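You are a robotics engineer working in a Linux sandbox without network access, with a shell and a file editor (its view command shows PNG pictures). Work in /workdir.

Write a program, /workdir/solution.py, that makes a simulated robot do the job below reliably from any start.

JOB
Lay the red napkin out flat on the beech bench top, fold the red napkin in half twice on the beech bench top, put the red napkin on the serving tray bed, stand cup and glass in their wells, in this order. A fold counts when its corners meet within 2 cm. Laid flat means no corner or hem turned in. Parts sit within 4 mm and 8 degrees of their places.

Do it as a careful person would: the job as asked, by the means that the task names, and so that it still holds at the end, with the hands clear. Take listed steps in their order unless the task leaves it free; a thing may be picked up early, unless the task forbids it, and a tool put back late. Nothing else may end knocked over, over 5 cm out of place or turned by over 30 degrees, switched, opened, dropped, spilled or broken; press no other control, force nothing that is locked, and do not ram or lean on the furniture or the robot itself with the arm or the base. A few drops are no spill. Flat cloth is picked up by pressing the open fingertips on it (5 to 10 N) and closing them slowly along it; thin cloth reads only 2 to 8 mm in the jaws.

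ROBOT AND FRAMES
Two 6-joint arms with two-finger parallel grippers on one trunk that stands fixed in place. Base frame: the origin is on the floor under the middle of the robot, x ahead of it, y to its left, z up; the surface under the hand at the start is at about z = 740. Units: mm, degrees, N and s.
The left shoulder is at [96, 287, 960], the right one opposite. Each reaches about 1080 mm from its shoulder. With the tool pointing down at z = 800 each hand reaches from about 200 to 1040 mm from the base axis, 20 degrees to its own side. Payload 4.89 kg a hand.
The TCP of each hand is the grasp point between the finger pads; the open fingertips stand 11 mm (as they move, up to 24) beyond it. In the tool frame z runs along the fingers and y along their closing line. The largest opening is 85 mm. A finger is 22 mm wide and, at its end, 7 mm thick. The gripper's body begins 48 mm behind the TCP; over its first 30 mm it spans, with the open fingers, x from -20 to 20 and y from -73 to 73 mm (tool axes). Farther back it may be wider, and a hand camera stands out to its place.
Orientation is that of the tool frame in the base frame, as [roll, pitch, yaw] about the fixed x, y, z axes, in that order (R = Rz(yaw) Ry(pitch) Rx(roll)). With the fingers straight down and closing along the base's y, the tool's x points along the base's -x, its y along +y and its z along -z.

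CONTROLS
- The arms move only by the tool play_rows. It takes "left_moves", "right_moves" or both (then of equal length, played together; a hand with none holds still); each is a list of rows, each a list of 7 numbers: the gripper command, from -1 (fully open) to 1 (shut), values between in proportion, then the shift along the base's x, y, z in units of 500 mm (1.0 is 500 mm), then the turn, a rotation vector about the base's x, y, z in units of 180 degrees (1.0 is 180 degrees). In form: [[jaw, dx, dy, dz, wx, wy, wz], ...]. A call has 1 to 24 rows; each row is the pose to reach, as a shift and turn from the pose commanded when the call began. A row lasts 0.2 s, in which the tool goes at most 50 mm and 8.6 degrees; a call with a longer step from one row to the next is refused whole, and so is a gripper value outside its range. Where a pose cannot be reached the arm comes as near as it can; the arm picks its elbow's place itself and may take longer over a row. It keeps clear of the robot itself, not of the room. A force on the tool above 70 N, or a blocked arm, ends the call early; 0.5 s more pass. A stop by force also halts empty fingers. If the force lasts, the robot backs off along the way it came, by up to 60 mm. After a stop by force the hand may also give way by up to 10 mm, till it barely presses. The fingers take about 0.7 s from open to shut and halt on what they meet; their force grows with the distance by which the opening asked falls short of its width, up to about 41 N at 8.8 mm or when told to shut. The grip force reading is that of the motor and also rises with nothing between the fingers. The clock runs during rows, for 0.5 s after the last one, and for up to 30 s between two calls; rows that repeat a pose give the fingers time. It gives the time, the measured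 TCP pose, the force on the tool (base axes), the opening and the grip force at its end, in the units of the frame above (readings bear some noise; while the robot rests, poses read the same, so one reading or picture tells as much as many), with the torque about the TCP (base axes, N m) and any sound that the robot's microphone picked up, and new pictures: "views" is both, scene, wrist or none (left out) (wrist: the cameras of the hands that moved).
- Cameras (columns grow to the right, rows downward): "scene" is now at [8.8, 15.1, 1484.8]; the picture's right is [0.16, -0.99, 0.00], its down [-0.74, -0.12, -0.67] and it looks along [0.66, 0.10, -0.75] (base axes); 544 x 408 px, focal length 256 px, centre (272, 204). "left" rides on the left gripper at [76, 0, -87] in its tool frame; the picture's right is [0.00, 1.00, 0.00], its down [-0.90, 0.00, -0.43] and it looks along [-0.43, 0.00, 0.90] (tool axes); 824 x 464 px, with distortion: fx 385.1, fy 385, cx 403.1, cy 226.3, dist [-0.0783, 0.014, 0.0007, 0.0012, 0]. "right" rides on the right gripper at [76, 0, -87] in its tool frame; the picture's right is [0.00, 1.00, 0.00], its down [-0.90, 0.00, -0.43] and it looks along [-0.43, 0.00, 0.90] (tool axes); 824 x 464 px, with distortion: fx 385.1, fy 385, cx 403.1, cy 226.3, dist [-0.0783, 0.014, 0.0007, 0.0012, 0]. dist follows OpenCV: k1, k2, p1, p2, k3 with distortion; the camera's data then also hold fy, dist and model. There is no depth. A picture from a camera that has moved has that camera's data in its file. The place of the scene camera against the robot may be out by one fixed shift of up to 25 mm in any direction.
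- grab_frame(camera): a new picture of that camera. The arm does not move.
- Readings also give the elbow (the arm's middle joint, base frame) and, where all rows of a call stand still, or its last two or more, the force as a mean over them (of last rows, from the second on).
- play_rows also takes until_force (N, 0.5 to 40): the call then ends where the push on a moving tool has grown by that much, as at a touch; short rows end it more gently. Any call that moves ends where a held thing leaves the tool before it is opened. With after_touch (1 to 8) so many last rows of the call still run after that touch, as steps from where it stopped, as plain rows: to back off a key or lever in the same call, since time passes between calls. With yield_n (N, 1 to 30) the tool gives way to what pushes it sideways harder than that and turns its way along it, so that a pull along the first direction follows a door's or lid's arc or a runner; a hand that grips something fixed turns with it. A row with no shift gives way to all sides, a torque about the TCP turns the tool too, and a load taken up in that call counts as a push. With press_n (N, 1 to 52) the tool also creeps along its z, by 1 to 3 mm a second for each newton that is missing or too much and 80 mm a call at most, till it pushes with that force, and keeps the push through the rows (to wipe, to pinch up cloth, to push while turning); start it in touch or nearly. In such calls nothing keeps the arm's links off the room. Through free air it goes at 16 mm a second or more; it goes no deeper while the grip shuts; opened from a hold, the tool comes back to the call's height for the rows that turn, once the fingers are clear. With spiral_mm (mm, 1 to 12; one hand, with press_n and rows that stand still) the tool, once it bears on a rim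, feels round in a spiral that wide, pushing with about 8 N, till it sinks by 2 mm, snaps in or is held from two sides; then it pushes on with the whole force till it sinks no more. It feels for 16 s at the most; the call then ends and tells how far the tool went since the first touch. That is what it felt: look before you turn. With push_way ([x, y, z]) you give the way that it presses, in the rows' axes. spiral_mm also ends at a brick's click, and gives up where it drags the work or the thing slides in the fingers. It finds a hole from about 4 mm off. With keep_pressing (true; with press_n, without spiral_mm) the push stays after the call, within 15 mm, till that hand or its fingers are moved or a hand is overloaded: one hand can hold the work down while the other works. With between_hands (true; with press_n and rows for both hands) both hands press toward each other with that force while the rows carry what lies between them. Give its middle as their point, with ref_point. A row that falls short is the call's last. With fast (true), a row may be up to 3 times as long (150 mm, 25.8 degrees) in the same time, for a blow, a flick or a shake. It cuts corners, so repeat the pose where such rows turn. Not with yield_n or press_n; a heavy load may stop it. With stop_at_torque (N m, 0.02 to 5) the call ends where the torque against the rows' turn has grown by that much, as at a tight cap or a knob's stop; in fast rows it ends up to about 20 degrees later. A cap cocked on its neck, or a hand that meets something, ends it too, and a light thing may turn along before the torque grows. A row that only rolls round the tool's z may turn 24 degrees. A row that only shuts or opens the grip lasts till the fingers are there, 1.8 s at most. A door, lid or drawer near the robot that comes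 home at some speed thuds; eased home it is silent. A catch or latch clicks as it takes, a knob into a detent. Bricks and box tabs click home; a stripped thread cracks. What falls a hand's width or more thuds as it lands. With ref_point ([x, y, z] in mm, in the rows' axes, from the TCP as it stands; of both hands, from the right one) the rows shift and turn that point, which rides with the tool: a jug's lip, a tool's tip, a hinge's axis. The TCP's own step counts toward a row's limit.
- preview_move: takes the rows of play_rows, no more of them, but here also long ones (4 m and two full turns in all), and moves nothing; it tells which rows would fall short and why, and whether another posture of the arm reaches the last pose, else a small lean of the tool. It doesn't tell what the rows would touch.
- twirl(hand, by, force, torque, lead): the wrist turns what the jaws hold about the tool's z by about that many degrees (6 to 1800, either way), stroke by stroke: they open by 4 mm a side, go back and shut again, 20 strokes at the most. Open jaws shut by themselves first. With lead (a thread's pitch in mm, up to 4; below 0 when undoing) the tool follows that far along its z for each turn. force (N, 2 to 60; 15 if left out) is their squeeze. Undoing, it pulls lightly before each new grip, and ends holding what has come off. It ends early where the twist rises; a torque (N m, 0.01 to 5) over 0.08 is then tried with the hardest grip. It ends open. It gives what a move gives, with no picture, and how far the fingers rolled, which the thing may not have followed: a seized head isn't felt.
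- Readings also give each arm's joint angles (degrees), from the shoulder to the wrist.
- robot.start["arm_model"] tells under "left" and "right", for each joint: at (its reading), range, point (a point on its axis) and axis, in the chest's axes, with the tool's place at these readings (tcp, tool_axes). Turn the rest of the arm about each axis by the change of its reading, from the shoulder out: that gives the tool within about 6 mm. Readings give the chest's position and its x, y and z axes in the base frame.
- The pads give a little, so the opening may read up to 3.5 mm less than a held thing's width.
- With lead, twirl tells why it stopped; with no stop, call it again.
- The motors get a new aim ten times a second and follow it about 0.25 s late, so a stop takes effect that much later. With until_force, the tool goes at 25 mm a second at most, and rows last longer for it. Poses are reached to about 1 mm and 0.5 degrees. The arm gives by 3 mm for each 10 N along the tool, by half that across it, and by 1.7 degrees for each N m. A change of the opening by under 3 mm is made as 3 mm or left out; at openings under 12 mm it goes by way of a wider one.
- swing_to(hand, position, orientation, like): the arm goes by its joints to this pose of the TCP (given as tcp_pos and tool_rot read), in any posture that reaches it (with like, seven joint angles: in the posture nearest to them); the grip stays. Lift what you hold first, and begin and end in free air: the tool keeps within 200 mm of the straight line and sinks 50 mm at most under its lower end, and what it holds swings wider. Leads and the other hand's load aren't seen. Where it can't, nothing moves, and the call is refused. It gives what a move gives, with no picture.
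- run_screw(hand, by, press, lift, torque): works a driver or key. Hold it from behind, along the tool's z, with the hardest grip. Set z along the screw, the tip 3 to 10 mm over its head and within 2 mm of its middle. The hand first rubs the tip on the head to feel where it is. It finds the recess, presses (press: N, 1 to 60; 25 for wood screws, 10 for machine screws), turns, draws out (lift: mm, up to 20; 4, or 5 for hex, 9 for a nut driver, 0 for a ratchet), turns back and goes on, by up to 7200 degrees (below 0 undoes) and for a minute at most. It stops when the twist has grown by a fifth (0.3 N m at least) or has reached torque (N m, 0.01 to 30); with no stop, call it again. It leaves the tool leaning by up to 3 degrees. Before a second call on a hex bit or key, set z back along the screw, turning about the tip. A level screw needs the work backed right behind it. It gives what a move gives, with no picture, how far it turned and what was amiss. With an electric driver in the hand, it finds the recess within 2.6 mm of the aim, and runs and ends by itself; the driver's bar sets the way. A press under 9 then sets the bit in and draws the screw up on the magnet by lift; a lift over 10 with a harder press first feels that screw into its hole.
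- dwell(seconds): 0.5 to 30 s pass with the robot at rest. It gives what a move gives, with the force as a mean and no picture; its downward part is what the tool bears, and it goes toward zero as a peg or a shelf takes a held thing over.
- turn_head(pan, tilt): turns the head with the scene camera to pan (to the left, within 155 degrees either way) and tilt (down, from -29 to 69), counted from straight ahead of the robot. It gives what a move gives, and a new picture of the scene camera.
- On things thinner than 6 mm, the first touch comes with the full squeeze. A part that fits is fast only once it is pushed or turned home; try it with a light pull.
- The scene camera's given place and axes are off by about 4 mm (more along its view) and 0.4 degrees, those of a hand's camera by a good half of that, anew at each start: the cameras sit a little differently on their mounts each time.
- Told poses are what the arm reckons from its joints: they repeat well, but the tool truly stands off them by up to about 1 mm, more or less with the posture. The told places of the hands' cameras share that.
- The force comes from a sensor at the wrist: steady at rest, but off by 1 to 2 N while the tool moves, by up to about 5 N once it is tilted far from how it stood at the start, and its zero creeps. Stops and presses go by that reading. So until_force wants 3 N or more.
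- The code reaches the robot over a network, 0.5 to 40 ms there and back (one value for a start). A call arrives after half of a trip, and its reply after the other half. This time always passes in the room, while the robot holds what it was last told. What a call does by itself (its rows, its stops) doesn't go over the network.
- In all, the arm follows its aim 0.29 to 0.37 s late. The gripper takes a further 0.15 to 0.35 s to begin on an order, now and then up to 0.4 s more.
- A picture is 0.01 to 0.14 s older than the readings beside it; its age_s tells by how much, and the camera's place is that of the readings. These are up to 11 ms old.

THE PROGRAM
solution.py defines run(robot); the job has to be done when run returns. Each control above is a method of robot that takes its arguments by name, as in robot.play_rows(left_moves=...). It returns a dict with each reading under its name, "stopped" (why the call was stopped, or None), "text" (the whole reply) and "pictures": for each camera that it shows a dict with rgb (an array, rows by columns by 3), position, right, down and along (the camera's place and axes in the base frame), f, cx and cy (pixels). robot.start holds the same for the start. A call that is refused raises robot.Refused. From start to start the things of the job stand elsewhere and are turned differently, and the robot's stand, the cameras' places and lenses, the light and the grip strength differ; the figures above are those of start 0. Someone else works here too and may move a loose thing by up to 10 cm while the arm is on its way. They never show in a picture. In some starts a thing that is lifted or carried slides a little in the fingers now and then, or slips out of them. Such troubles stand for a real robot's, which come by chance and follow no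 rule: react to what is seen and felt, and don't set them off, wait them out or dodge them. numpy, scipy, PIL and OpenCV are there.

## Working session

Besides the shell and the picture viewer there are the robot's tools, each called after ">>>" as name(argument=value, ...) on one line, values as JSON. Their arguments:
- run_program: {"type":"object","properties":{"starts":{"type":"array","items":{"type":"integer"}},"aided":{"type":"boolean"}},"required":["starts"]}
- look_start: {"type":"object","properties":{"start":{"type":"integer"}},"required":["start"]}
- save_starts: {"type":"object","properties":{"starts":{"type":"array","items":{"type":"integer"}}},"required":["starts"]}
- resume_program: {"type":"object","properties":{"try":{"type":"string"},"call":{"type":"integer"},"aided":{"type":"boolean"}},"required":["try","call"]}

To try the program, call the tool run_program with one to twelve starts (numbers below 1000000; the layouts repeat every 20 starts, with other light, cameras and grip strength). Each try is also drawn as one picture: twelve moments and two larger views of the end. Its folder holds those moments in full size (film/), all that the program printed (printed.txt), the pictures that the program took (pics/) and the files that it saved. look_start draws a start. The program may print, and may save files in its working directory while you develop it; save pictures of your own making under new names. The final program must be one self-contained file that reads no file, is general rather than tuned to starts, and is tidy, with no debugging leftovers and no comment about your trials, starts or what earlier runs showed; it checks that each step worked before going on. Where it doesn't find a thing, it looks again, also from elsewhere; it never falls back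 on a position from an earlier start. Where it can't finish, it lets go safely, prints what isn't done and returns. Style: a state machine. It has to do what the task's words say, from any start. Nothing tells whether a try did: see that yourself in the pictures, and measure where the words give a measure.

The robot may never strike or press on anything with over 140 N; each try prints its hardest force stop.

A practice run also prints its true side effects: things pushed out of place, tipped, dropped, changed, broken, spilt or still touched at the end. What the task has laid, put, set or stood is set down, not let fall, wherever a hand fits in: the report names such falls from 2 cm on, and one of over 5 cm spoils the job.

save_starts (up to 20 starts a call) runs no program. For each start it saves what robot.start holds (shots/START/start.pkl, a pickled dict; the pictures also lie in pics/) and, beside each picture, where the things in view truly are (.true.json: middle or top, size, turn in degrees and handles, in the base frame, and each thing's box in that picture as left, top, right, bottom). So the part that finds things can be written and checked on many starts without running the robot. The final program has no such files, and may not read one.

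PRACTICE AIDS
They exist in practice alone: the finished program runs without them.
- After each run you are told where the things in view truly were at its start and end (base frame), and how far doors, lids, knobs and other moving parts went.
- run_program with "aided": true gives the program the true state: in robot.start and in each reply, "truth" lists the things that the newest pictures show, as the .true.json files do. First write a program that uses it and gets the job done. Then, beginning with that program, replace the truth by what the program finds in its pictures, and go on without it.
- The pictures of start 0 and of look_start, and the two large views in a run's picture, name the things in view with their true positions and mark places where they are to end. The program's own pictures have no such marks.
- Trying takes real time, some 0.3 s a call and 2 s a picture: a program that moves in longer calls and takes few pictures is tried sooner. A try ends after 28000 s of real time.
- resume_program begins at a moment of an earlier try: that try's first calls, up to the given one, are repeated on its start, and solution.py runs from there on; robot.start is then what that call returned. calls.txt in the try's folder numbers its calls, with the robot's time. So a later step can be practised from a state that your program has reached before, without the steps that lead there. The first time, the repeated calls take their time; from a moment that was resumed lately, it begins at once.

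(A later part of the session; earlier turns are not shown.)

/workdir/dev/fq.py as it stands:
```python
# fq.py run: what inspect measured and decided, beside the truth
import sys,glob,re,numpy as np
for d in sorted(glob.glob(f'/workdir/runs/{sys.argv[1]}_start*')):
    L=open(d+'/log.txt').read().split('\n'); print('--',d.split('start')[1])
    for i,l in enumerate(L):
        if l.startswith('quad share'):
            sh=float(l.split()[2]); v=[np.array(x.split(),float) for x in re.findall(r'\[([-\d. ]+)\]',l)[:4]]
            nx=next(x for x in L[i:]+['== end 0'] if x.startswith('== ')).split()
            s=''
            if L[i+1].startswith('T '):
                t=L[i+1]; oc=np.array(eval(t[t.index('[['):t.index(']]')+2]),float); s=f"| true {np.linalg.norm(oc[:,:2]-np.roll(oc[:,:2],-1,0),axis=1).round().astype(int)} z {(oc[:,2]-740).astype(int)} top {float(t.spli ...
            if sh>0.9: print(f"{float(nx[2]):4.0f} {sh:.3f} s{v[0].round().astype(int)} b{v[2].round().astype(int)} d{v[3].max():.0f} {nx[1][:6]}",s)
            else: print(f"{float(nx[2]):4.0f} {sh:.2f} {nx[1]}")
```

>>> run_program(starts=[2000,2001,2002,2003,2004,2005,2006,2007,2008,2009,2010,2011], aided=true)

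```text
start 2000: the program ran to its end; ended at 550 s after 248 calls; force stops 0; side effects: none; picture: runs/104_start2000/film.png
truly, at the start (base frame, mm): red napkin middle [870.0, -134.0, 747.0], its own corners [[835.0, -13.0, 741.0], [916.0, -180.0, 755.0], [885.0, -89.0, 754.0], [999.0, -137.0, 749.0]], 36% lying open; beech bench top top [880.0, 300.0, 740.0], turned 90.0 degrees; serving tray bed top [738.0, 444.0, 746.0], turned -144.0 degrees; serving tray middle [763.0, 410.0, 747.0], turned -144.0 degrees; orange demitasse cup middle [549.0, -103.0, 767.0], turned -110.0 degrees; small water glass middle [605.0, -230.0, 778.0], turned -15.0 degrees; almond cookie box middle [585.0, -370.0, 759.0], turned -3.0 degrees; ground coffee pack middle [585.0, -465.0, 760.0], turned 2.0 degrees; sugar cube box middle [708.0, -420.0, 755.0], turned -87.0 degrees; shipping label middle [825.0, -425.0, 815.0], turned -90.0 degrees
truly, at the end (base frame, mm): red napkin middle [666.0, -8.0, 743.0], its own corners [[492.0, -186.0, 750.0], [830.0, -179.0, 760.0], [821.0, 172.0, 741.0], [491.0, 153.0, 747.0]], 93% lying open; beech bench top top [880.0, 300.0, 740.0], turned 90.0 degrees; serving tray bed top [738.0, 444.0, 746.0], turned -144.0 degrees; serving tray middle [763.0, 410.0, 747.0], turned -144.0 degrees; orange demitasse cup middle [566.0, 702.0, 767.0], turned -56.0 degrees; small water glass middle [541.0, 362.0, 778.0], turned 11.0 degrees; ground coffee pack middle [585.0, -465.0, 760.0], turned 2.0 degrees; almond cookie box middle [585.0, -370.0, 759.0], turned -3.0 degrees; brown carton left bottom flap middle [568.0, -615.0, 748.0], turned to 0.0 degrees (shut 90.0, open 0.0); brown carton front bottom flap middle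 [564.0, -645.0, 742.0], turned to 0.0 degrees (shut 90.0, open 0.0); brown carton left wall middle [650.0, -615.0, 748.0], turned to 2.0 degrees (shut 90.0, open 0.0); sugar cube box middle [708.0, -420.0, 755.0], turned -87.0 degrees; brown carton middle [650.0, -645.0, 742.0], turned -90.0 degrees
truly, parts that move: brown carton left bottom flap turns from 90 (shut) to 0 (open) degrees: 0 at the start, 0 to 0 on the way, 0 at the end; brown carton front bottom flap turns from 90 (shut) to 0 (open) degrees: 0 at the start, 0 to 0 on the way, 0 at the end; brown carton left wall turns from 90 (shut) to 0 (open) degrees: 2 at the start, 2 to 2 on the way, 2 at the end; brown carton left top flap turns from 90 (shut) to 0 (open) degrees: 0 at the start, 0 to 0 on the way, 0 at the end; brown carton front top flap turns from 90 (shut) to 0 (open) degrees: 0 at the start, 0 to 0 on the way, 0 at the end
check_second_fold: the corners do not meet
Not done: fold the napkin twice; put the napkin on the tray; stand the cup in its well; stand the glass in its well

start 2001: the program ran to its end; ended at 547 s after 256 calls; force stops 0; side effects: none; picture: runs/104_start2001/film.png
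truly, at the start (base frame, mm): red napkin middle [682.0, -238.0, 748.0], its own corners [[634.0, -107.0, 741.0], [734.0, -292.0, 759.0], [697.0, -192.0, 753.0], [811.0, -241.0, 749.0]], 36% lying open; beech bench top top [680.0, 200.0, 740.0], turned 90.0 degrees; serving tray bed top [554.0, 264.0, 746.0], turned 27.0 degrees; serving tray middle [535.0, 301.0, 747.0], turned 27.0 degrees; orange demitasse cup middle [423.0, -233.0, 767.0], turned 20.0 degrees; small water glass middle [412.0, -319.0, 778.0], turned -101.0 degrees; shipping label middle [625.0, -525.0, 815.0], turned -90.0 degrees; label feeder middle [655.0, -525.0, 777.0], turned -90.0 degrees; sugar cube box middle [508.0, -520.0, 755.0], turned -87.0 degrees; almond cookie box middle [385.0, -470.0, 759.0], turned -3.0 degrees; ground coffee pack middle [385.0, -565.0, 760.0], turned 2.0 degrees
truly, at the end (base frame, mm): red napkin middle [504.0, -90.0, 742.0], its own corners [[663.0, 74.0, 741.0], [338.0, 79.0, 753.0], [333.0, -268.0, 744.0], [683.0, -253.0, 741.0]], 97% lying open; beech bench top top [680.0, 200.0, 740.0], turned 90.0 degrees; serving tray bed top [554.0, 264.0, 746.0], turned 27.0 degrees; serving tray middle [535.0, 301.0, 747.0], turned 27.0 degrees; orange demitasse cup middle [401.0, 527.0, 767.0], turned 85.0 degrees; small water glass middle [647.0, 563.0, 778.0], turned -51.0 degrees; almond cookie box middle [385.0, -470.0, 759.0], turned -3.0 degrees; shipping label middle [625.0, -525.0, 815.0], turned -90.0 degrees; ground coffee pack middle [385.0, -565.0, 760.0], turned 2.0 degrees; sugar cube box middle [508.0, -520.0, 755.0], turned -87.0 degrees; label feeder middle [655.0, -525.0, 777.0], turned -90.0 degrees; brown carton left wall middle [450.0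, -715.0, 748.0], turned to 2.0 degrees (shut 90.0, open 0.0); brown carton left bottom flap middle [368.0, -715.0, 748.0], turned to 0.0 degrees (shut 90.0, open 0.0); brown carton left top flap middle [533.0, -715.0, 748.0], turned to 0.0 degrees (shut 90.0, open 0.0); brown carton middle [450.0, -745.0, 742.0], turned -90.0 degrees; brown carton front bottom flap middle [364.0, -745.0, 742.0], turned to 0.0 degrees (shut 90.0, open 0.0)
truly, parts that move: brown carton left wall turns from 90 (shut) to 0 (open) degrees: 2 at the start, 2 to 2 on the way, 2 at the end; brown carton left bottom flap turns from 90 (shut) to 0 (open) degrees: 0 at the start, 0 to 0 on the way, 0 at the end; brown carton left top flap turns from 90 (shut) to 0 (open) degrees: 0 at the start, 0 to 0 on the way, 0 at the end; brown carton front top flap turns from 90 (shut) to 0 (open) degrees: 0 at the start, 0 to 0 on the way, 0 at the end; brown carton front bottom flap turns from 90 (shut) to 0 (open) degrees: 0 at the start, 0 to 0 on the way, 0 at the end
check_second_fold: the corners do not meet
open_heap: stopped: stopped in row 5 (left hand): the held thing left the tool; the commanded pose is now the measured one
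Not done: fold the napkin twice; put the napkin on the tray; stand the cup in its well; stand the glass in its well

start 2002: the program ran to its end; ended at 527 s after 253 calls; force stops 0; side effects: none; picture: runs/104_start2002/film.png
truly, at the start (base frame, mm): red napkin middle [814.0, -119.0, 747.0], its own corners [[817.0, 12.0, 741.0], [846.0, -202.0, 758.0], [851.0, -59.0, 759.0], [936.0, -163.0, 749.0]], 36% lying open; beech bench top top [830.0, 300.0, 740.0], turned 90.0 degrees; serving tray bed top [612.0, 644.0, 746.0], turned -169.0 degrees; serving tray middle [621.0, 603.0, 747.0], turned -169.0 degrees; orange demitasse cup middle [564.0, -126.0, 767.0], turned -101.0 degrees; small water glass middle [570.0, -237.0, 778.0], turned -16.0 degrees; almond cookie box middle [535.0, -370.0, 759.0], turned -3.0 degrees
truly, at the end (base frame, mm): red napkin middle [677.0, -1.0, 744.0], its own corners [[669.0, -136.0, 741.0], [677.0, -103.0, 742.0], [700.0, -110.0, 741.0], [694.0, -107.0, 741.0]], 29% lying open; beech bench top top [830.0, 300.0, 740.0], turned 90.0 degrees; serving tray bed top [612.0, 644.0, 746.0], turned -169.0 degrees; serving tray middle [621.0, 603.0, 747.0], turned -169.0 degrees; orange demitasse cup middle [850.0, 522.0, 767.0], turned -73.0 degrees; small water glass middle [856.0, 362.0, 778.0], turned 8.0 degrees; ground coffee pack middle [535.0, -465.0, 760.0], turned 2.0 degrees; almond cookie box middle [535.0, -370.0, 759.0], turned -3.0 degrees; brown carton left bottom flap middle [518.0, -615.0, 748.0], turned to 0.0 degrees (shut 90.0, open 0.0); brown carton front bottom flap middle [514.0, -645.0, 742.0], turned to 0.0 degrees (shut 90.0, open 0.0); brown carton left wall middle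 [600.0, -615.0, 748.0], turned to 2.0 degrees (shut 90.0, open 0.0); sugar cube box middle [658.0, -420.0, 755.0], turned -87.0 degrees; brown carton middle [600.0, -645.0, 742.0], turned -90.0 degrees; shipping label middle [775.0, -425.0, 815.0], turned -90.0 degrees; brown carton left top flap middle [682.0, -615.0, 748.0], turned to 0.0 degrees (shut 90.0, open 0.0)
truly, parts that move: brown carton left bottom flap turns from 90 (shut) to 0 (open) degrees: 0 at the start, 0 to 0 on the way, 0 at the end; brown carton front bottom flap turns from 90 (shut) to 0 (open) degrees: 0 at the start, 0 to 0 on the way, 0 at the end; brown carton left wall turns from 90 (shut) to 0 (open) degrees: 2 at the start, 2 to 2 on the way, 2 at the end; brown carton left top flap turns from 90 (shut) to 0 (open) degrees: 0 at the start, 0 to 0 on the way, 0 at the end; brown carton front top flap turns from 90 (shut) to 0 (open) degrees: 0 at the start, 0 to 0 on the way, 0 at the end
check_second_fold: the corners do not meet
Not done: put the napkin on the tray; stand the cup in its well; stand the glass in its well

start 2003: the program ran to its end; ended at 530 s after 259 calls; force stops 0; side effects: none; picture: runs/104_start2003/film.png
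truly, at the start (base frame, mm): red napkin middle [781.0, -219.0, 747.0], its own corners [[744.0, -96.0, 741.0], [825.0, -270.0, 756.0], [796.0, -175.0, 753.0], [909.0, -223.0, 749.0]], 36% lying open; beech bench top top [780.0, 250.0, 740.0], turned 90.0 degrees; serving tray bed top [683.0, 289.0, 746.0], turned 36.0 degrees; serving tray middle [659.0, 323.0, 747.0], turned 36.0 degrees; orange demitasse cup middle [471.0, -141.0, 767.0], turned -118.0 degrees; small water glass middle [535.0, -236.0, 778.0], turned -12.0 degrees; almond cookie box middle [485.0, -420.0, 759.0], turned -3.0 degrees; shipping label middle [725.0, -475.0, 815.0], turned -90.0 degrees; sugar cube box middle [608.0, -470.0, 755.0], turned -87.0 degrees
truly, at the end (base frame, mm): red napkin middle [686.0, 283.0, 753.0], its own corners [[654.0, 164.0, 747.0], [673.0, 179.0, 749.0], [663.0, 167.0, 747.0], [659.0, 170.0, 747.0]], 24% lying open; beech bench top top [780.0, 250.0, 740.0], turned 90.0 degrees; serving tray bed top [683.0, 289.0, 746.0], turned 36.0 degrees; serving tray middle [658.0, 323.0, 747.0], turned 36.0 degrees; orange demitasse cup middle [442.0, 470.0, 767.0], turned -75.0 degrees; small water glass middle [593.0, 581.0, 778.0], turned 39.0 degrees; ground coffee pack middle [485.0, -515.0, 760.0], turned 2.0 degrees; almond cookie box middle [485.0, -420.0, 759.0], turned -3.0 degrees; sugar cube box middle [608.0, -470.0, 755.0], turned -87.0 degrees; brown carton left bottom flap middle [468.0, -665.0, 748.0], turned to 0.0 degrees (shut 90.0, open 0.0); shipping label middle [725.0, -475.0, 815.0], turned -90.0 degrees; brown carton left wall middle [550.0, -665.0, 748.0], turned to 2.0 degrees (shut 90.0, open 0.0); brown carton front bottom flap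 middle [464.0, -695.0, 742.0], turned to 0.0 degrees (shut 90.0, open 0.0); brown carton middle [550.0, -695.0, 742.0], turned -90.0 degrees; brown carton left top flap middle [632.0, -665.0, 748.0], turned to 0.0 degrees (shut 90.0, open 0.0); label feeder middle [755.0, -475.0, 777.0], turned -90.0 degrees
truly, parts that move: brown carton left bottom flap turns from 90 (shut) to 0 (open) degrees: 0 at the start, 0 to 0 on the way, 0 at the end; brown carton left wall turns from 90 (shut) to 0 (open) degrees: 2 at the start, 2 to 2 on the way, 2 at the end; brown carton front bottom flap turns from 90 (shut) to 0 (open) degrees: 0 at the start, 0 to 0 on the way, 0 at the end; brown carton left top flap turns from 90 (shut) to 0 (open) degrees: 0 at the start, 0 to 0 on the way, 0 at the end; brown carton front top flap turns from 90 (shut) to 0 (open) degrees: 0 at the start, 0 to 0 on the way, 0 at the end
survey: the cup was not found
Not done: put the napkin on the tray; stand the cup in its well; stand the glass in its well

start 2004: the program ran to its end; ended at 535 s after 236 calls; force stops 0; side effects: none; picture: runs/104_start2004/film.png
truly, at the start (base frame, mm): red napkin middle [834.0, -132.0, 747.0], its own corners [[769.0, -12.0, 741.0], [893.0, -176.0, 755.0], [840.0, -86.0, 752.0], [960.0, -114.0, 749.0]], 36% lying open; beech bench top top [830.0, 300.0, 740.0], turned 90.0 degrees; serving tray bed top [685.0, 521.0, 746.0], turned 163.0 degrees; serving tray middle [673.0, 481.0, 747.0], turned 163.0 degrees; orange demitasse cup middle [550.0, -47.0, 767.0], turned 2.0 degrees; small water glass middle [626.0, -195.0, 778.0], turned 71.0 degrees; almond cookie box middle [535.0, -370.0, 759.0], turned -3.0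 degrees
truly, at the end (base frame, mm): red napkin middle [596.0, 21.0, 741.0], its own corners [[774.0, -165.0, 741.0], [764.0, 178.0, 741.0], [428.0, 199.0, 744.0], [426.0, -157.0, 739.0]], 99% lying open; beech bench top top [830.0, 300.0, 740.0], turned 90.0 degrees; serving tray bed top [685.0, 521.0, 746.0], turned 163.0 degrees; serving tray middle [673.0, 481.0, 747.0], turned 163.0 degrees; orange demitasse cup middle [489.0, 684.0, 767.0], turned 58.0 degrees; small water glass middle [854.0, 392.0, 778.0], turned 77.0 degrees; ground coffee pack middle [535.0, -465.0, 760.0], turned 2.0 degrees; almond cookie box middle [535.0, -370.0, 759.0], turned -3.0 degrees; brown carton left bottom flap middle [518.0, -615.0, 748.0], turned to 0.0 degrees (shut 90.0, open 0.0); brown carton front bottom flap middle [514.0, -645.0, 742.0], turned to 0.0 degrees (shut 90.0, open 0.0); brown carton left wall middle [600.0, -615.0, 748.0], turned to 2.0 degrees (shut 90.0, open 0.0); sugar cube box middle [658.0, -420.0, 755.0], turned -87.0 degrees; brown carton middle [600.0, -645.0, 742.0], turned -90.0 degrees; shipping label middle [775.0, -425.0, 815.0], turned -90.0 degrees; brown carton left top flap middle [682.0, -615.0, 748.0], turned to 0.0 degrees (shut 90.0, open 0.0)
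truly, parts that move: brown carton left bottom flap turns from 90 (shut) to 0 (open) degrees: 0 at the start, 0 to 0 on the way, 0 at the end; brown carton front bottom flap turns from 90 (shut) to 0 (open) degrees: 0 at the start, 0 to 0 on the way, 0 at the end; brown carton left wall turns from 90 (shut) to 0 (open) degrees: 2 at the start, 2 to 2 on the way, 2 at the end; brown carton left top flap turns from 90 (shut) to 0 (open) degrees: 0 at the start, 0 to 0 on the way, 0 at the end
clear_workplace: stopped: stopped in row 21 (left hand): the held thing left the tool; the commanded pose is now the measured one
Not done: fold the napkin twice; put the napkin on the tray; stand the cup in its well; stand the glass in its well

start 2005: the program ran to its end; ended at 535 s after 242 calls; force stops 0; side effects: none; picture: runs/104_start2005/film.png
truly, at the start (base frame, mm): red napkin middle [772.0, -211.0, 748.0], its own corners [[718.0, -84.0, 741.0], [820.0, -265.0, 754.0], [783.0, -164.0, 754.0], [899.0, -204.0, 749.0]], 36% lying open; beech bench top top [780.0, 250.0, 740.0], turned 90.0 degrees; serving tray bed top [693.0, 411.0, 746.0], turned 174.0 degrees; serving tray middle [689.0, 369.0, 747.0], turned 174.0 degrees; orange demitasse cup middle [476.0, -78.0, 767.0], turned -5.0 degrees; small water glass middle [536.0, -266.0, 778.0], turned 125.0 degrees; almond cookie box middle [485.0, -420.0, 759.0], turned -3.0 degrees
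truly, at the end (base frame, mm): red napkin middle [547.0, -14.0, 743.0], its own corners [[723.0, 168.0, 741.0], [713.0, -177.0, 754.0], [445.0, -192.0, 746.0], [389.0, 115.0, 745.0]], 84% lying open; beech bench top top [780.0, 250.0, 740.0], turned 90.0 degrees; serving tray bed top [693.0, 411.0, 746.0], turned 174.0 degrees; serving tray middle [689.0, 369.0, 747.0], turned 174.0 degrees; orange demitasse cup middle [440.0, 573.0, 767.0], turned 49.0 degrees; small water glass middle [447.0, 431.0, 778.0], turned 167.0 degrees; ground coffee pack middle [485.0, -515.0, 760.0], turned 2.0 degrees; almond cookie box middle [485.0, -420.0, 759.0], turned -3.0 degrees; sugar cube box middle [608.0, -470.0, 755.0], turned -87.0 degrees; brown carton left bottom flap middle [468.0, -665.0, 748.0], turned to 0.0 degrees (shut 90.0, open 0.0); shipping label middle [725.0, -475.0, 815.0], turned -90.0 degrees; brown carton left wall middle [550.0, -665.0, 748.0], turned to 2.0 degrees (shut 90.0, open 0.0); brown carton front bottom flap middle [464.0, -695.0, 742.0], turned to 0.0 degrees (shut 90.0, open 0.0); brown carton middle [550.0, -695.0, 742.0], turned -90.0 degrees; brown carton left top flap middle [632.0, -665.0, 748.0], turned to 0.0 degrees (shut 90.0, open 0.0); label feeder middle [755.0, -475.0, 777.0], turned -90.0 degrees
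truly, parts that move: brown carton left bottom flap turns from 90 (shut) to 0 (open) degrees: 0 at the start, 0 to 0 on the way, 0 at the end; brown carton left wall turns from 90 (shut) to 0 (open) degrees: 2 at the start, 2 to 2 on the way, 2 at the end; brown carton front bottom flap turns from 90 (shut) to 0 (open) degrees: 0 at the start, 0 to 0 on the way, 0 at the end; brown carton left top flap turns from 90 (shut) to 0 (open) degrees: 0 at the start, 0 to 0 on the way, 0 at the end
second_fold: stopped: stopped in row 15 (left hand): the held thing left the tool; the commanded pose is now the measured one
Not done: fold the napkin twice; put the napkin on the tray; stand the cup in its well; stand the glass in its well

start 2006: the program ran to its end; ended at 549 s after 258 calls; force stops 0; side effects: none; picture: runs/104_start2006/film.png
truly, at the start (base frame, mm): red napkin middle [762.0, -305.0, 748.0], its own corners [[691.0, -173.0, 741.0], [813.0, -366.0, 756.0], [773.0, -257.0, 753.0], [891.0, -295.0, 749.0]], 37% lying open; beech bench top top [780.0, 150.0, 740.0], turned 90.0 degrees; serving tray bed top [743.0, 348.0, 746.0], turned 81.0 degrees; serving tray middle [701.0, 354.0, 747.0], turned 81.0 degrees; orange demitasse cup middle [489.0, -224.0, 767.0], turned -25.0 degrees; small water glass middle [580.0, -335.0, 778.0], turned -83.0 degrees; shipping label middle [725.0, -575.0, 815.0], turned -90.0 degrees; label feeder middle [755.0, -575.0, 777.0], turned -90.0 degrees; sugar cube box middle [608.0, -570.0, 755.0], turned -87.0 degrees; almond cookie box middle [485.0, -520.0, 759.0], turned -3.0 degrees; ground coffee pack middle [485.0, -615.0, 760.0], turned 2.0 degrees
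truly, at the end (base frame, mm): red napkin middle [663.0, -19.0, 742.0], its own corners [[493.0, -208.0, 741.0], [490.0, 145.0, 753.0], [811.0, 151.0, 749.0], [801.0, -174.0, 750.0]], 93% lying open; beech bench top top [780.0, 150.0, 740.0], turned 90.0 degrees; serving tray bed top [743.0, 348.0, 746.0], turned 81.0 degrees; serving tray middle [701.0, 354.0, 747.0], turned 81.0 degrees; orange demitasse cup middle [437.0, 479.0, 767.0], turned 30.0 degrees; small water glass middle [445.0, 334.0, 778.0], turned -57.0 degrees; almond cookie box middle [485.0, -520.0, 759.0], turned -3.0 degrees; ground coffee pack middle [485.0, -615.0, 760.0], turned 2.0 degrees; sugar cube box middle [608.0, -570.0, 755.0], turned -87.0 degrees; shipping label middle [725.0, -575.0, 815.0], turned -90.0 degrees; brown carton left bottom flap middle [468.0, -765.0, 748.0], turned to 0.0 degrees (shut 90.0, open 0.0)
truly, parts that move: brown carton left top flap turns from 90 (shut) to 0 (open) degrees: 0 at the start, 0 to 0 on the way, 0 at the end; brown carton left bottom flap turns from 90 (shut) to 0 (open) degrees: 0 at the start, 0 to 0 on the way, 0 at the end
clear_workplace: the glass has moved
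clear_workplace: the glass is not where it was
check_second_fold: the corners do not meet
Not done: fold the napkin twice; put the napkin on the tray; stand the cup in its well; stand the glass in its well

start 2007: the program ran to its end; ended at 549 s after 259 calls; force stops 0; side effects: none; picture: runs/104_start2007/film.png
truly, at the start (base frame, mm): red napkin middle [707.0, -158.0, 747.0], its own corners [[662.0, -32.0, 741.0], [749.0, -212.0, 755.0], [719.0, -112.0, 753.0], [834.0, -154.0, 749.0]], 36% lying open; beech bench top top [730.0, 300.0, 740.0], turned 90.0 degrees; serving tray bed top [534.0, 625.0, 746.0], turned -159.0 degrees; serving tray middle [549.0, 585.0, 747.0], turned -159.0 degrees; orange demitasse cup middle [480.0, -55.0, 767.0], turned 96.0 degrees; small water glass middle [496.0, -167.0, 778.0], turned -69.0 degrees; almond cookie box middle [435.0, -370.0, 759.0], turned -3.0 degrees; shipping label middle [675.0, -425.0, 815.0], turned -90.0 degrees
truly, at the end (base frame, mm): red napkin middle [570.0, 7.0, 744.0], its own corners [[600.0, -111.0, 741.0], [584.0, -98.0, 744.0], [593.0, -105.0, 741.0], [586.0, -100.0, 741.0]], 26% lying open; beech bench top top [730.0, 300.0, 740.0], turned 90.0 degrees; serving tray bed top [534.0, 625.0, 746.0], turned -159.0 degrees; serving tray middle [549.0, 585.0, 747.0], turned -159.0 degrees; orange demitasse cup middle [850.0, 533.0, 767.0], turned 116.0 degrees; small water glass middle [845.0, 395.0, 778.0], turned -37.0 degrees; ground coffee pack middle [435.0, -465.0, 760.0], turned 2.0 degrees; almond cookie box middle [435.0, -370.0, 759.0], turned -3.0 degrees; sugar cube box middle [558.0, -420.0, 755.0], turned -87.0 degrees; brown carton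 left bottom flap middle [418.0, -615.0, 748.0], turned to 0.0 degrees (shut 90.0, open 0.0); shipping label middle [675.0, -425.0, 815.0], turned -90.0 degrees; brown carton left wall middle [500.0, -615.0, 748.0], turned to 2.0 degrees (shut 90.0, open 0.0); brown carton front bottom flap middle [414.0, -645.0, 742.0], turned to 0.0 degrees (shut 90.0, open 0.0); brown carton middle [500.0, -645.0, 742.0], turned -90.0 degrees; brown carton left top flap middle [582.0, -615.0, 748.0], turned to 0.0 degrees (shut 90.0, open 0.0); brown carton front top flap middle [586.0, -645.0, 742.0], turned to 0.0 degrees (shut 90.0, open 0.0)
truly, parts that move: brown carton left bottom flap turns from 90 (shut) to 0 (open) degrees: 0 at the start, 0 to 0 on the way, 0 at the end; brown carton left wall turns from 90 (shut) to 0 (open) degrees: 2 at the start, 2 to 2 on the way, 2 at the end; brown carton front bottom flap turns from 90 (shut) to 0 (open) degrees: 0 at the start, 0 to 0 on the way, 0 at the end; brown carton left top flap turns from 90 (shut) to 0 (open) degrees: 0 at the start, 0 to 0 on the way, 0 at the end; brown carton front top flap turns from 90 (shut) to 0 (open) degrees: 0 at the start, 0 to 0 on the way, 0 at the end
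Not done: put the napkin on the tray; stand the cup in its well; stand the glass in its well

start 2008: the program ran to its end; ended at 539 s after 257 calls; force stops 1, the hardest at 70 N; side effects: none; picture: runs/104_start2008/film.png
truly, at the start (base frame, mm): red napkin middle [713.0, -343.0, 748.0], its own corners [[655.0, -230.0, 741.0], [759.0, -379.0, 755.0], [719.0, -296.0, 759.0], [836.0, -321.0, 747.0]], 37% lying open; beech bench top top [680.0, 100.0, 740.0], turned 90.0 degrees; serving tray bed top [631.0, 135.0, 746.0], turned 56.0 degrees; serving tray middle [596.0, 158.0, 747.0], turned 56.0 degrees; orange demitasse cup middle [439.0, -247.0, 767.0], turned -109.0 degrees; small water glass middle [407.0, -362.0, 778.0], turned -47.0 degrees; shipping label middle [625.0, -625.0, 815.0], turned -90.0 degrees; label feeder middle [655.0, -625.0, 777.0], turned -90.0 degrees; sugar cube box middle [508.0, -620.0, 755.0], turned -87.0 degrees; almond cookie box middle [385.0, -570.0, 759.0], turned -3.0 degrees; ground coffee pack middle [385.0, -665.0, 760.0], turned 2.0 degrees
truly, at the end (base frame, mm): red napkin middle [507.0, -133.0, 745.0], its own corners [[548.0, -17.0, 744.0], [522.0, -26.0, 748.0], [576.0, -24.0, 748.0], [521.0, -20.0, 753.0]], 28% lying open; beech bench top top [680.0, 100.0, 740.0], turned 90.0 degrees; serving tray bed top [631.0, 135.0, 746.0], turned 56.0 degrees; serving tray middle [596.0, 158.0, 747.0], turned 56.0 degrees; orange demitasse cup middle [401.0, 324.0, 767.0], turned -81.0 degrees; small water glass middle [523.0, 435.0, 778.0], turned 3.0 degrees; almond cookie box middle [385.0, -570.0, 759.0], turned -3.0 degrees; shipping label middle [625.0, -625.0, 815.0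], turned -90.0 degrees; sugar cube box middle [508.0, -620.0, 755.0], turned -87.0 degrees; ground coffee pack middle [385.0, -665.0, 760.0], turned 2.0 degrees; label feeder middle [655.0, -625.0, 777.0], turned -90.0 degrees
truly, parts that move: brown carton left top flap turns from 90 (shut) to 0 (open) degrees: 0 at the start, 0 to 0 on the way, 0 at the end; brown carton left wall turns from 90 (shut) to 0 (open) degrees: 2 at the start, 2 to 2 on the way, 2 at the end; brown carton left bottom flap turns from 90 (shut) to 0 (open) degrees: 0 at the start, 0 to 0 on the way, 0 at the end; brown carton front bottom flap turns from 90 (shut) to 0 (open) degrees: 0 at the start, 0 to 0 on the way, 0 at the end
smooth_corners: stopped: stopped in row 5 (right hand): the force on the tool passed its limit at 70 N (the readings are from after the stop); the commanded pose is now the measured one
Not done: put the napkin on the tray; stand the cup in its well; stand the glass in its well

start 2009: the program ran to its end; ended at 419 s after 211 calls; force stops 0; side effects: none; picture: runs/104_start2009/film.png
truly, at the start (base frame, mm): red napkin middle [718.0, -240.0, 748.0], its own corners [[676.0, -117.0, 741.0], [771.0, -291.0, 758.0], [730.0, -193.0, 755.0], [845.0, -234.0, 749.0]], 36% lying open; beech bench top top [730.0, 200.0, 740.0], turned 90.0 degrees; serving tray bed top [629.0, 534.0, 746.0], turned 112.0 degrees; serving tray middle [590.0, 518.0, 747.0], turned 112.0 degrees; orange demitasse cup middle [486.0, -177.0, 767.0], turned 161.0 degrees; small water glass middle [481.0, -285.0, 778.0], turned 95.0 degrees
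truly, at the end (base frame, mm): red napkin middle [630.0, 531.0, 752.0], its own corners [[578.0, 421.0, 749.0], [588.0, 415.0, 747.0], [585.0, 419.0, 747.0], [581.0, 425.0, 747.0]], 24% lying open; beech bench top top [730.0, 200.0, 740.0], turned 90.0 degrees; serving tray bed top [629.0, 534.0, 746.0], turned 112.0 degrees; serving tray middle [590.0, 518.0, 747.0], turned 112.0 degrees; orange demitasse cup middle [514.0, 422.0, 773.0], turned -171.0 degrees; small water glass middle [461.0, 528.0, 784.0], turned 124.0 degrees; almond cookie box middle [435.0, -470.0, 759.0], turned -3.0 degrees; ground coffee pack middle [435.0, -565.0, 760.0], turned 2.0 degrees; sugar cube box middle [558.0, -520.0, 755.0], turned -87.0 degrees; shipping label middle [675.0, -525.0, 815.0], turned -90.0 degrees; brown carton left bottom flap middle [418.0, -715.0, 748.0], turned to 0.0 degrees (shut 90.0, open 0.0); label feeder middle [705.0, -525.0, 777.0], turned -90.0 degrees; brown carton left wall middle [500.0, -715.0, 748.0], turned to 2.0 degrees (shut 90.0, open 0.0); brown carton front bottom flap middle [414.0, -745.0, 742.0], turned to 0.0 degrees (shut 90.0, open 0.0); brown carton left top flap middle [582.0, -715.0, 748.0], turned to 0.0 degrees (shut 90.0, open 0.0); brown carton middle [500.0, -745.0, 742.0], turned -90.0 degrees
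truly, parts that move: brown carton left bottom flap turns from 90 (shut) to 0 (open) degrees: 0 at the start, 0 to 0 on the way, 0 at the end; brown carton left wall turns from 90 (shut) to 0 (open) degrees: 2 at the start, 2 to 2 on the way, 2 at the end; brown carton front bottom flap turns from 90 (shut) to 0 (open) degrees: 0 at the start, 0 to 0 on the way, 0 at the end; brown carton left top flap turns from 90 (shut) to 0 (open) degrees: 0 at the start, 0 to 0 on the way, 0 at the end
Done.

start 2010: the program ran to its end; ended at 564 s after 246 calls; force stops 0; side effects: none; picture: runs/104_start2010/film.png
truly, at the start (base frame, mm): red napkin middle [870.0, -309.0, 747.0], its own corners [[797.0, -185.0, 741.0], [936.0, -364.0, 757.0], [876.0, -260.0, 753.0], [997.0, -290.0, 749.0]], 37% lying open; beech bench top top [880.0, 150.0, 740.0], turned 90.0 degrees; serving tray bed top [784.0, 189.0, 746.0], turned -11.0 degrees; serving tray middle [793.0, 230.0, 747.0], turned -11.0 degrees; orange demitasse cup middle [680.0, -225.0, 767.0], turned 159.0 degrees; small water glass middle [581.0, -387.0, 778.0], turned 156.0 degrees; almond cookie box middle [585.0, -520.0, 759.0], turned -3.0 degrees; shipping label middle [825.0, -575.0, 815.0], turned -90.0 degrees; sugar cube box middle [708.0, -570.0, 755.0], turned -87.0 degrees; label feeder middle [855.0, -575.0, 777.0], turned -90.0 degrees; ground coffee pack middle [585.0, -615.0, 760.0], turned 2.0 degrees
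truly, at the end (base frame, mm): red napkin middle [703.0, -177.0, 741.0], its own corners [[874.0, 13.0, 743.0], [517.0, -10.0, 741.0], [541.0, -365.0, 741.0], [894.0, -329.0, 741.0]], 99% lying open; beech bench top top [880.0, 150.0, 740.0], turned 90.0 degrees; serving tray bed top [784.0, 189.0, 746.0], turned -11.0 degrees; serving tray middle [793.0, 230.0, 747.0], turned -11.0 degrees; orange demitasse cup middle [763.0, 484.0, 767.0], turned -179.0 degrees; small water glass middle [604.0, 424.0, 778.0], turned -172.0 degrees; almond cookie box middle [585.0, -520.0, 759.0], turned -3.0 degrees; ground coffee pack middle [585.0, -615.0, 760.0], turned 2.0 degrees; sugar cube box middle [708.0, -570.0, 755.0], turned -87.0 degrees
truly, parts that move: brown carton left wall turns from 90 (shut) to 0 (open) degrees: 2 at the start, 2 to 2 on the way, 2 at the end; brown carton left bottom flap turns from 90 (shut) to 0 (open) degrees: 0 at the start, 0 to 0 on the way, 0 at the end; brown carton left top flap turns from 90 (shut) to 0 (open) degrees: 0 at the start, 0 to 0 on the way, 0 at the end; brown carton front bottom flap turns from 90 (shut) to 0 (open) degrees: 0 at the start, 0 to 0 on the way, 0 at the end
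Not done: fold the napkin twice; put the napkin on the tray; stand the cup in its well; stand the glass in its well

start 2011: the program ran to its end; ended at 533 s after 257 calls; force stops 0; side effects: none; picture: runs/104_start2011/film.png
truly, at the start (base frame, mm): red napkin middle [688.0, -309.0, 747.0], its own corners [[644.0, -189.0, 741.0], [734.0, -354.0, 754.0], [702.0, -263.0, 754.0], [816.0, -305.0, 748.0]], 36% lying open; beech bench top top [680.0, 150.0, 740.0], turned 90.0 degrees; serving tray bed top [597.0, 230.0, 746.0], turned 78.0 degrees; serving tray middle [556.0, 239.0, 747.0], turned 78.0 degrees; orange demitasse cup middle [347.0, -203.0, 767.0], turned -171.0 degrees; small water glass middle [443.0, -357.0, 778.0], turned 168.0 degrees; shipping label middle [625.0, -575.0, 815.0], turned -90.0 degrees; label feeder middle [655.0, -575.0, 777.0], turned -90.0 degrees; sugar cube box middle [508.0, -570.0, 755.0], turned -87.0 degrees; almond cookie box middle [385.0, -520.0, 759.0], turned -3.0 degrees; ground coffee pack middle [385.0, -615.0, 760.0], turned 2.0 degrees
truly, at the end (base frame, mm): red napkin middle [594.0, 236.0, 754.0], its own corners [[484.0, 164.0, 749.0], [496.0, 163.0, 748.0], [489.0, 179.0, 755.0], [516.0, 185.0, 759.0]], 23% lying open; beech bench top top [680.0, 150.0, 740.0], turned 90.0 degrees; serving tray bed top [598.0, 230.0, 746.0], turned 78.0 degrees; serving tray middle [556.0, 239.0, 747.0], turned 78.0 degrees; orange demitasse cup middle [435.0, 214.0, 773.0], turned -128.0 degrees; small water glass middle [455.0, 321.0, 784.0], turned -141.0 degrees; almond cookie box middle [385.0, -520.0, 759.0], turned -3.0 degrees; shipping label middle [625.0, -575.0, 815.0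], turned -90.0 degrees; sugar cube box middle [508.0, -570.0, 755.0], turned -87.0 degrees; ground coffee pack middle [385.0, -615.0, 760.0], turned 2.0 degrees; label feeder middle [655.0, -575.0, 777.0], turned -90.0 degrees; brown carton left wall middle [450.0, -765.0, 748.0], turned to 2.0 degrees (shut 90.0, open 0.0); brown carton left bottom flap middle [368.0, -765.0, 748.0], turned to 0.0 degrees (shut 90.0, open 0.0)
truly, parts that move: brown carton left wall turns from 90 (shut) to 0 (open) degrees: 2 at the start, 2 to 2 on the way, 2 at the end; brown carton left top flap turns from 90 (shut) to 0 (open) degrees: 0 at the start, 0 to 0 on the way, 0 at the end; brown carton left bottom flap turns from 90 (shut) to 0 (open) degrees: 0 at the start, 0 to 0 on the way, 0 at the end; brown carton front bottom flap turns from 90 (shut) to 0 (open) degrees: 0 at the start, 0 to 0 on the way, 0 at the end
Done.
```

```bash
cd /workdir/dev; python3 fb.py 104; python3 fq.py 104
```

```text
--- 2000 {}
  flat t 214.0 sides [354. 354. 355. 337.] diag 19 z [2. 1. 1. 1.] F1 top-bottom [[1, -15, 0], [0, -8, -3]]
   down      z  1 ( 13, -2,  0) ( -3, 16, 35) ( 12, 13, 34) max 43 xy 25
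   freed     z  1 ( 13, -2,  0) ( -0,  1,  4) ( 10, -4,  1) max 15 xy 14
   FOLD2     z  1 ( 14, -3,  0) (  8, -9,  0) (  3,-34,  0) max 34 xy 34
--- 2001 {'shallow': 0, 'op1': 40}
  flat t 209.3 sides [351. 351. 350. 333.] diag 4 z [1. 1. 1. 1.] F1 top-bottom [[2, -11, 0], [0, -10, -6]]
   down      z  1 (  7, -1,  0) (-19, 17, 37) ( -2, 15, 34) max 48 xy 31
   freed     z  1 (  7, -1,  0) (-21,  4, 22) (  0,  0,  2) max 36 xy 28
   FOLD2     z  0 (  7, -2,  1) (  1,-13,  1) ( 25,-49,  1) max 55 xy 55
   ! stopped: stopped in row 5 (left hand): the held thing left the tool; the commanded
--- 2002 {'shallow': 0, 'op1': 40}
  flat t 413.0 sides [325. 346. 355. 344.] diag 16 z [1. 1. 1. 1.] F1 top-bottom [[2, -7, 0], [3, -4, 0]]
   down      z  1 (  6,  1,  0) (-13, 19, 36) (  4, 18, 34) max 45 xy 26
   freed     z  1 (  6,  1,  0) (-14,  4,  7) (  3, -1,  2) max 21 xy 20
   FOLD2     z  1 (  7,  0,  0) (-17, -5,  1) ( -7,-38,  0) max 40 xy 40
--- 2003 {}
   ! the cup was not found
  flat t 384.5 sides [355. 353. 358. 349.] diag 11 z [1. 1. 1. 1.] F1 top-bottom [[2, -8, 0], [1, -9, -5]]
   down      z  1 (  8,  2,  0) (-16, 21, 34) ( -2, 20, 32) max 46 xy 30
   freed     z  1 (  8,  1,  0) ( -4, 13, 22) (  4,  9, 13) max 28 xy 17
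   FOLD2     z  1 (  9,  0,  0) (  7, 11,  3) ( 16,  4,  0) max 16 xy 16
   towgrip   z  1 (  8, -0,  0) (  6, 10,  1) (  8, -6,  0) max 16 xy 16
--- 2004 {}
   ! stopped: stopped in row 21 (left hand): the held thing left the tool; the commande
--- 2005 {}
  flat t 285.3 sides [348. 353. 359. 345.] diag 4 z [15.  1.  1.  1.] F1 top-bottom [[1, -9, 0], [-1, -7, 1]]
   ! stopped: stopped in row 15 (left hand): the held thing left the tool; the commande
--- 2006 {}
   ! the glass has moved
   ! the glass is not where it was
  flat t 255.9 sides [350. 352. 358. 339.] diag 17 z [7. 1. 1. 1.] F1 top-bottom [[2, -13, -1], [0, -10, 1]]
   down      z  1 ( 12,  2,  0) (-10, 14, 41) (  9, 13, 37) max 48 xy 25
   freed     z  1 ( 12,  1,  0) (-10, -1, 18) ( 19,  1, 20) max 29 xy 29
   FOLD2     z  1 ( 13,  2,  0) (  7,-14,  0) ( 15,-27,  6) max 32 xy 31
--- 2007 {}
  flat t 433.8 sides [356. 353. 359. 347.] diag 6 z [1. 1. 1. 1.] F1 top-bottom [[1, -8, 0], [-1, -7, -1]]
   down      z  1 (  8,  1,  0) ( -9, 17, 41) (  9, 17, 35) max 47 xy 23
   freed     z  1 (  7, -1,  0) ( -6,  0,  5) ( 14,  4,  0) max 21 xy 20
--- 2008 {}
   ! stopped: stopped in row 5 (right hand): the force on the tool passed its limit at
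  flat t 394.3 sides [355. 352. 354. 350.] diag 17 z [ 1. 13.  1.  1.] F1 top-bottom [[31, -22, -11], [2, -26, 12]]
   down      z  4 (-27, -1, 11) ( 17, 40,  9) (-11, 31, 15) max 60 xy 60
   freed     z  5 (-28, -0, 10) ( 16, 28, 10) (-17, 20,  8) max 52 xy 52
--- 2009 {'shallow': 0, 'op1': 40}
  flat t 191.8 sides [354. 353. 356. 338.] diag 15 z [1. 1. 1. 1.] F1 top-bottom [[1, -15, 0], [-1, -7, -2]]
   down      z  1 ( 13,  0,  0) ( -6, 14, 35) ( 13, 10, 33) max 42 xy 23
   freed     z  1 ( 13,  0,  0) ( -5, -3,  4) ( 15, -1,  3) max 21 xy 21
   FOLD2     z  1 ( 13,  0,  0) ( 22, -1,  0) ( 29, -7,  0) max 30 xy 30
   FOLD2     z  1 ( 13,  0,  0) ( 22, -1,  0) ( 29, -6,  0) max 30 xy 30
   towgrip   z  1 ( 10,  1,  0) ( 19, -0,  0) ( 14, -7,  1) max 19 xy 19
   SERVED    z  7 (  7,  1,  0) ( 12,  2,  0) (  2, -4,  2) max 12 xy 12
--- 2010 {}
--- 2011 {'shallow': 0, 'op1': 40}
  flat t 296.4 sides [357. 354. 357. 347.] diag 18 z [1. 1. 1. 4.] F1 top-bottom [[0, -10, 0], [1, -10, 0]]
   down      z  3 (-11,  1,  0) (-13, 19, 33) (-19, 34, 19) max 43 xy 39
   freed     z  3 (-10, -0,  0) ( -4,  6,  5) (-13, 25, 13) max 31 xy 28
   FOLD2     z  2 (-11,  1,  1) ( -3,  7,  6) ( -8, 17, 10) max 22 xy 19
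   FOLD2     z  3 (-10,  1,  0) ( -1,  6,  5) ( -5, 18, 10) max 21 xy 18
   towgrip   z  2 (-11,  1,  0) ( -1,  9,  8) (-24, 25, 11) max 36 xy 35
   SERVED    z  9 (-12,  2, -1) ( -1, 16,  6) (-26, 28, 10) max 40 xy 38
-- 2000
  73 0.36 open_heap
  90 0.36 open_heap
 131 0.86 relay
 169 0.990 s[341 354 350 338] b[3 5 1 2] d13 smooth | true [353 348 353 333] z [8 1 1 1] top 19
 214 1.003 s[357 353 343 358] b[5 2 2 6] d17 first_ | true [354 354 355 337] z [2 1 1 1] top 11
 327 0.28 open_heap
 366 0.24 open_heap
 397 0.16 open_heap
 433 0.20 open_heap
 470 0.51 open_heap
 514 0.83 relay
-- 2001
  83 0.37 open_heap
 126 0.82 relay
 167 0.984 s[353 344 341 341] b[2 0 3 5] d13 smooth | true [351 345 352 332] z [1 3 2 1] top 14
 209 1.000 s[356 349 343 358] b[5 2 3 3] d13 first_ | true [351 351 350 333] z [1 1 1 1] top 13
 321 0.30 open_heap
 358 0.30 open_heap
 391 0.29 open_heap
 431 0.41 open_heap
 464 0.84 relay
 502 0.985 s[334 339 353 352] b[ 1  0  4 18] d12 smooth | true [314 337 349 327] z [ 1 20  6  1] top 20
-- 2002
  81 0.37 open_heap
 100 0.36 open_heap
 138 0.84 relay
 174 0.990 s[275 346 338 360] b[5 0 1 5] d14 relay | true [350 347 354 338] z [7 2 1 1] top 14
 214 0.995 s[354 356 344 355] b[16  6  4  1] d23 smooth | true [332 339 354 333] z [1 1 1 1] top 13
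 256 1.015 s[352 359 363 353] b[9 8 4 2] d20 relay | true [331 341 361 346] z [1 1 1 1] top 10
 292 1.000 s[352 356 352 355] b[13  2  1  3] d22 smooth | true [339 348 357 346] z [2 1 2 1] top 15
 332 0.911 s[319 355 331 359] b[7 1 2 4] d16 relay | true [324 347 353 350] z [  1 -21 -11   1] top 9
 370 0.971 s[350 346 347 346] b[ 0  2  2 10] d19 smooth | true [326 351 354 340] z [1 1 1 5] top 14
 413 0.996 s[336 355 351 350] b[1 2 3 9] d14 first_ | true [325 346 355 344] z [1 1 1 1] top 12
-- 2003
  80 0.36 open_heap
  95 0.37 open_heap
 136 0.85 relay
 174 0.995 s[358 353 340 344] b[4 2 4 6] d15 smooth | true [350 349 353 329] z [4 3 1 1] top 16
 219 1.011 s[360 357 348 362] b[ 6  2  5 10] d19 relay | true [353 353 357 336] z [1 1 1 1] top 9
 258 0.987 s[358 342 334 348] b[5 3 1 1] d12 smooth | true [349 353 355 310] z [9 1 1 1] top 24
 302 1.021 s[359 361 357 360] b[4 2 4 9] d17 relay | true [354 354 359 346] z [1 1 1 1] top 10
 340 1.011 s[360 356 355 344] b[1 1 4 6] d19 smooth | true [351 349 355 345] z [1 3 1 1] top 13
 384 1.029 s[363 358 360 360] b[5 2 3 9] d19 first_ | true [355 353 358 349] z [1 1 1 1] top 9
-- 2004
 111 0.36 open_heap
 130 0.36 open_heap
 170 0.83 relay
 209 0.985 s[353 353 340 354] b[6 1 3 5] d15 smooth | true [354 348 356 336] z [1 1 1 1] top 12
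 253 0.995 s[355 357 342 360] b[ 5  2  4 10] d17 relay | true [356 353 358 337] z [1 1 1 1] top 12
 289 0.904 s[328 280 342 353] b[7 9 1 0] d20 relay | true [279 289 356 338] z [3 1 1 1] top 27
 329 0.989 s[352 351 347 339] b[2 3 4 6] d16 smooth | true [354 350 348 345] z [2 1 1 1] top 15
 372 0.941 s[354 335 350 333] b[2 2 6 4] d15 relay | true [355 349 351 346] z [  2   1 -11  -3] top 14
 406 0.992 s[360 344 343 338] b[ 4  3  3 12] d9 smooth | true [332 335 358 343] z [1 1 1 1] top 13
 450 1.011 s[362 352 352 358] b[ 4  3  5 15] d18 relay | true [340 342 358 351] z [1 1 1 1] top 10
 489 0.992 s[359 338 346 352] b[ 1  1  3 14] d16 smooth | true [341 337 353 344] z [1 1 1 3] top 15
-- 2005
  75 0.36 open_heap
 115 0.83 relay
 154 0.991 s[345 352 354 339] b[5 2 1 3] d16 smooth | true [350 347 355 332] z [1 2 1 1] top 11
 198 0.965 s[359 349 338 346] b[2 2 3 4] d77 relay | true [354 352 355 332] z [1 1 1 1] top 8
 241 0.992 s[356 352 351 345] b[4 3 5 8] d15 smooth | true [346 350 356 338] z [21  1  1  1] top 21
 285 1.011 s[358 358 357 356] b[6 3 4 3] d18 first_ | true [348 353 359 345] z [15  1  1  1] top 18
 382 0.31 open_heap
 417 0.36 open_heap
 453 0.47 open_heap
 493 0.84 relay
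-- 2006
 124 0.37 open_heap
 168 0.85 relay
 214 0.986 s[339 353 356 341] b[7 5 2 3] d15 smooth | true [343 347 355 336] z [12  3  1  1] top 13
 256 1.000 s[356 358 344 356] b[6 2 3 5] d18 first_ | true [350 352 358 339] z [7 1 1 1] top 9
 371 0.27 open_heap
 410 0.23 open_heap
 425 0.25 open_heap
 469 0.30 open_heap
 511 0.45 open_heap
-- 2007
  77 0.36 open_heap
 118 0.81 relay
 161 0.971 s[310 347 337 346] b[2 2 1 8] d12 relay | true [350 348 353 327] z [1 4 1 1] top 10
 198 0.951 s[356 354 338 333] b[15  2  5  1] d25 relay | true [351 349 349 320] z [1 1 1 5] top 15
 234 0.973 s[356 354 339 344] b[14  4  0  2] d15 smooth | true [350 347 353 336] z [1 3 1 1] top 15
 275 0.990 s[358 357 358 345] b[12  5  2  3] d17 relay | true [354 355 360 340] z [1 1 1 1] top 10
 314 0.981 s[355 357 350 347] b[11  5  4  2] d17 smooth | true [352 355 357 338] z [1 1 1 2] top 10
 356 0.996 s[356 356 356 352] b[10  5  2  3] d16 relay | true [355 354 360 347] z [1 1 1 1] top 9
 393 0.986 s[357 339 353 352] b[4 2 4 9] d15 smooth | true [352 348 355 346] z [1 3 1 1] top 15
 434 0.995 s[357 357 352 358] b[6 4 4 9] d17 first_ | true [356 353 359 347] z [1 1 1 1] top 9
-- 2008
  94 0.36 open_heap
 132 0.73 relay
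 173 0.991 s[349 343 340 352] b[10  5  0  2] d14 smooth | true [324 329 349 343] z [ 1 23  2  1] top 23
 205 1.000 s[346 360 342 355] b[11  2  2  1] d20 relay | true [349 350 349 348] z [ 1 15  2  1] top 15
 243 1.002 s[364 358 336 356] b[14  8  3  1] d19 smooth | true [348 352 352 340] z [ 3 16  1  1] top 16
 284 1.016 s[362 358 359 362] b[9 5 2 5] d20 relay | true [353 353 359 353] z [ 1 13  1  1] top 13
 318 1.005 s[359 358 346 360] b[8 6 1 4] d20 relay | true [348 342 354 355] z [ 1 23  1  1] top 23
 353 0.993 s[355 357 335 357] b[5 3 2 1] d18 smooth | true [353 351 347 346] z [ 3 15  1  1] top 16
 394 1.014 s[362 356 339 362] b[7 3 3 0] d18 first_ | true [355 352 354 350] z [ 1 13  1  1] top 14
-- 2009
  66 0.37 open_heap
 108 0.82 relay
 148 0.990 s[344 354 351 340] b[3 2 2 2] d16 smooth | true [351 349 354 335] z [8 6 1 1] top 17
 192 1.001 s[358 354 343 358] b[6 2 2 6] d18 first_ | true [354 353 356 338] z [1 1 1 1] top 8
-- 2010
 105 0.38 open_heap
 122 0.37 open_heap
 154 0.22 open_heap
 192 0.40 open_heap
 230 0.980 s[349 347 316 344] b[4 2 6 3] d12 relay | true [346 348 349 318] z [1 3 1 4] top 14
 270 0.986 s[350 333 343 348] b[1 0 9 3] d8 smooth | true [352 346 346 332] z [1 5 3 1] top 15
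 317 0.953 s[357 332 347 340] b[ 1  2 10  5] d12 relay | true [352 354 350 336] z [ 1 -4 -7  1] top 10
 353 0.995 s[344 356 344 352] b[2 4 3 4] d18 smooth | true [353 352 347 331] z [5 1 1 9] top 18
 397 1.006 s[348 355 358 353] b[ 3  5  2 12] d15 relay | true [356 353 353 338] z [2 1 1 1] top 15
 436 0.995 s[353 338 358 349] b[2 0 9 5] d16 smooth | true [349 345 349 342] z [4 5 3 1] top 15
 482 0.954 s[358 331 356 336] b[2 2 8 2] d16 relay | true [349 353 349 343] z [  4 -12 -11   1] top 10
 518 0.991 s[344 359 338 352] b[2 3 2 3] d20 smooth | true [353 354 343 330] z [ 8  2  1 13] top 18
-- 2011
 101 0.36 open_heap
 143 0.77 relay
 178 0.983 s[349 353 348 340] b[3 3 1 3] d14 smooth | true [354 348 354 335] z [7 3 1 1] top 17
 219 0.991 s[357 354 354 343] b[8 5 3 2] d15 relay | true [355 354 356 339] z [2 1 1 1] top 9
 255 0.972 s[358 351 331 342] b[8 3 2 1] d14 smooth | true [358 352 349 326] z [1 1 1 1] top 14
 296 0.999 s[357 352 352 356] b[7 4 3 4] d17 first_ | true [357 354 357 347] z [1 1 1 4] top 13
```

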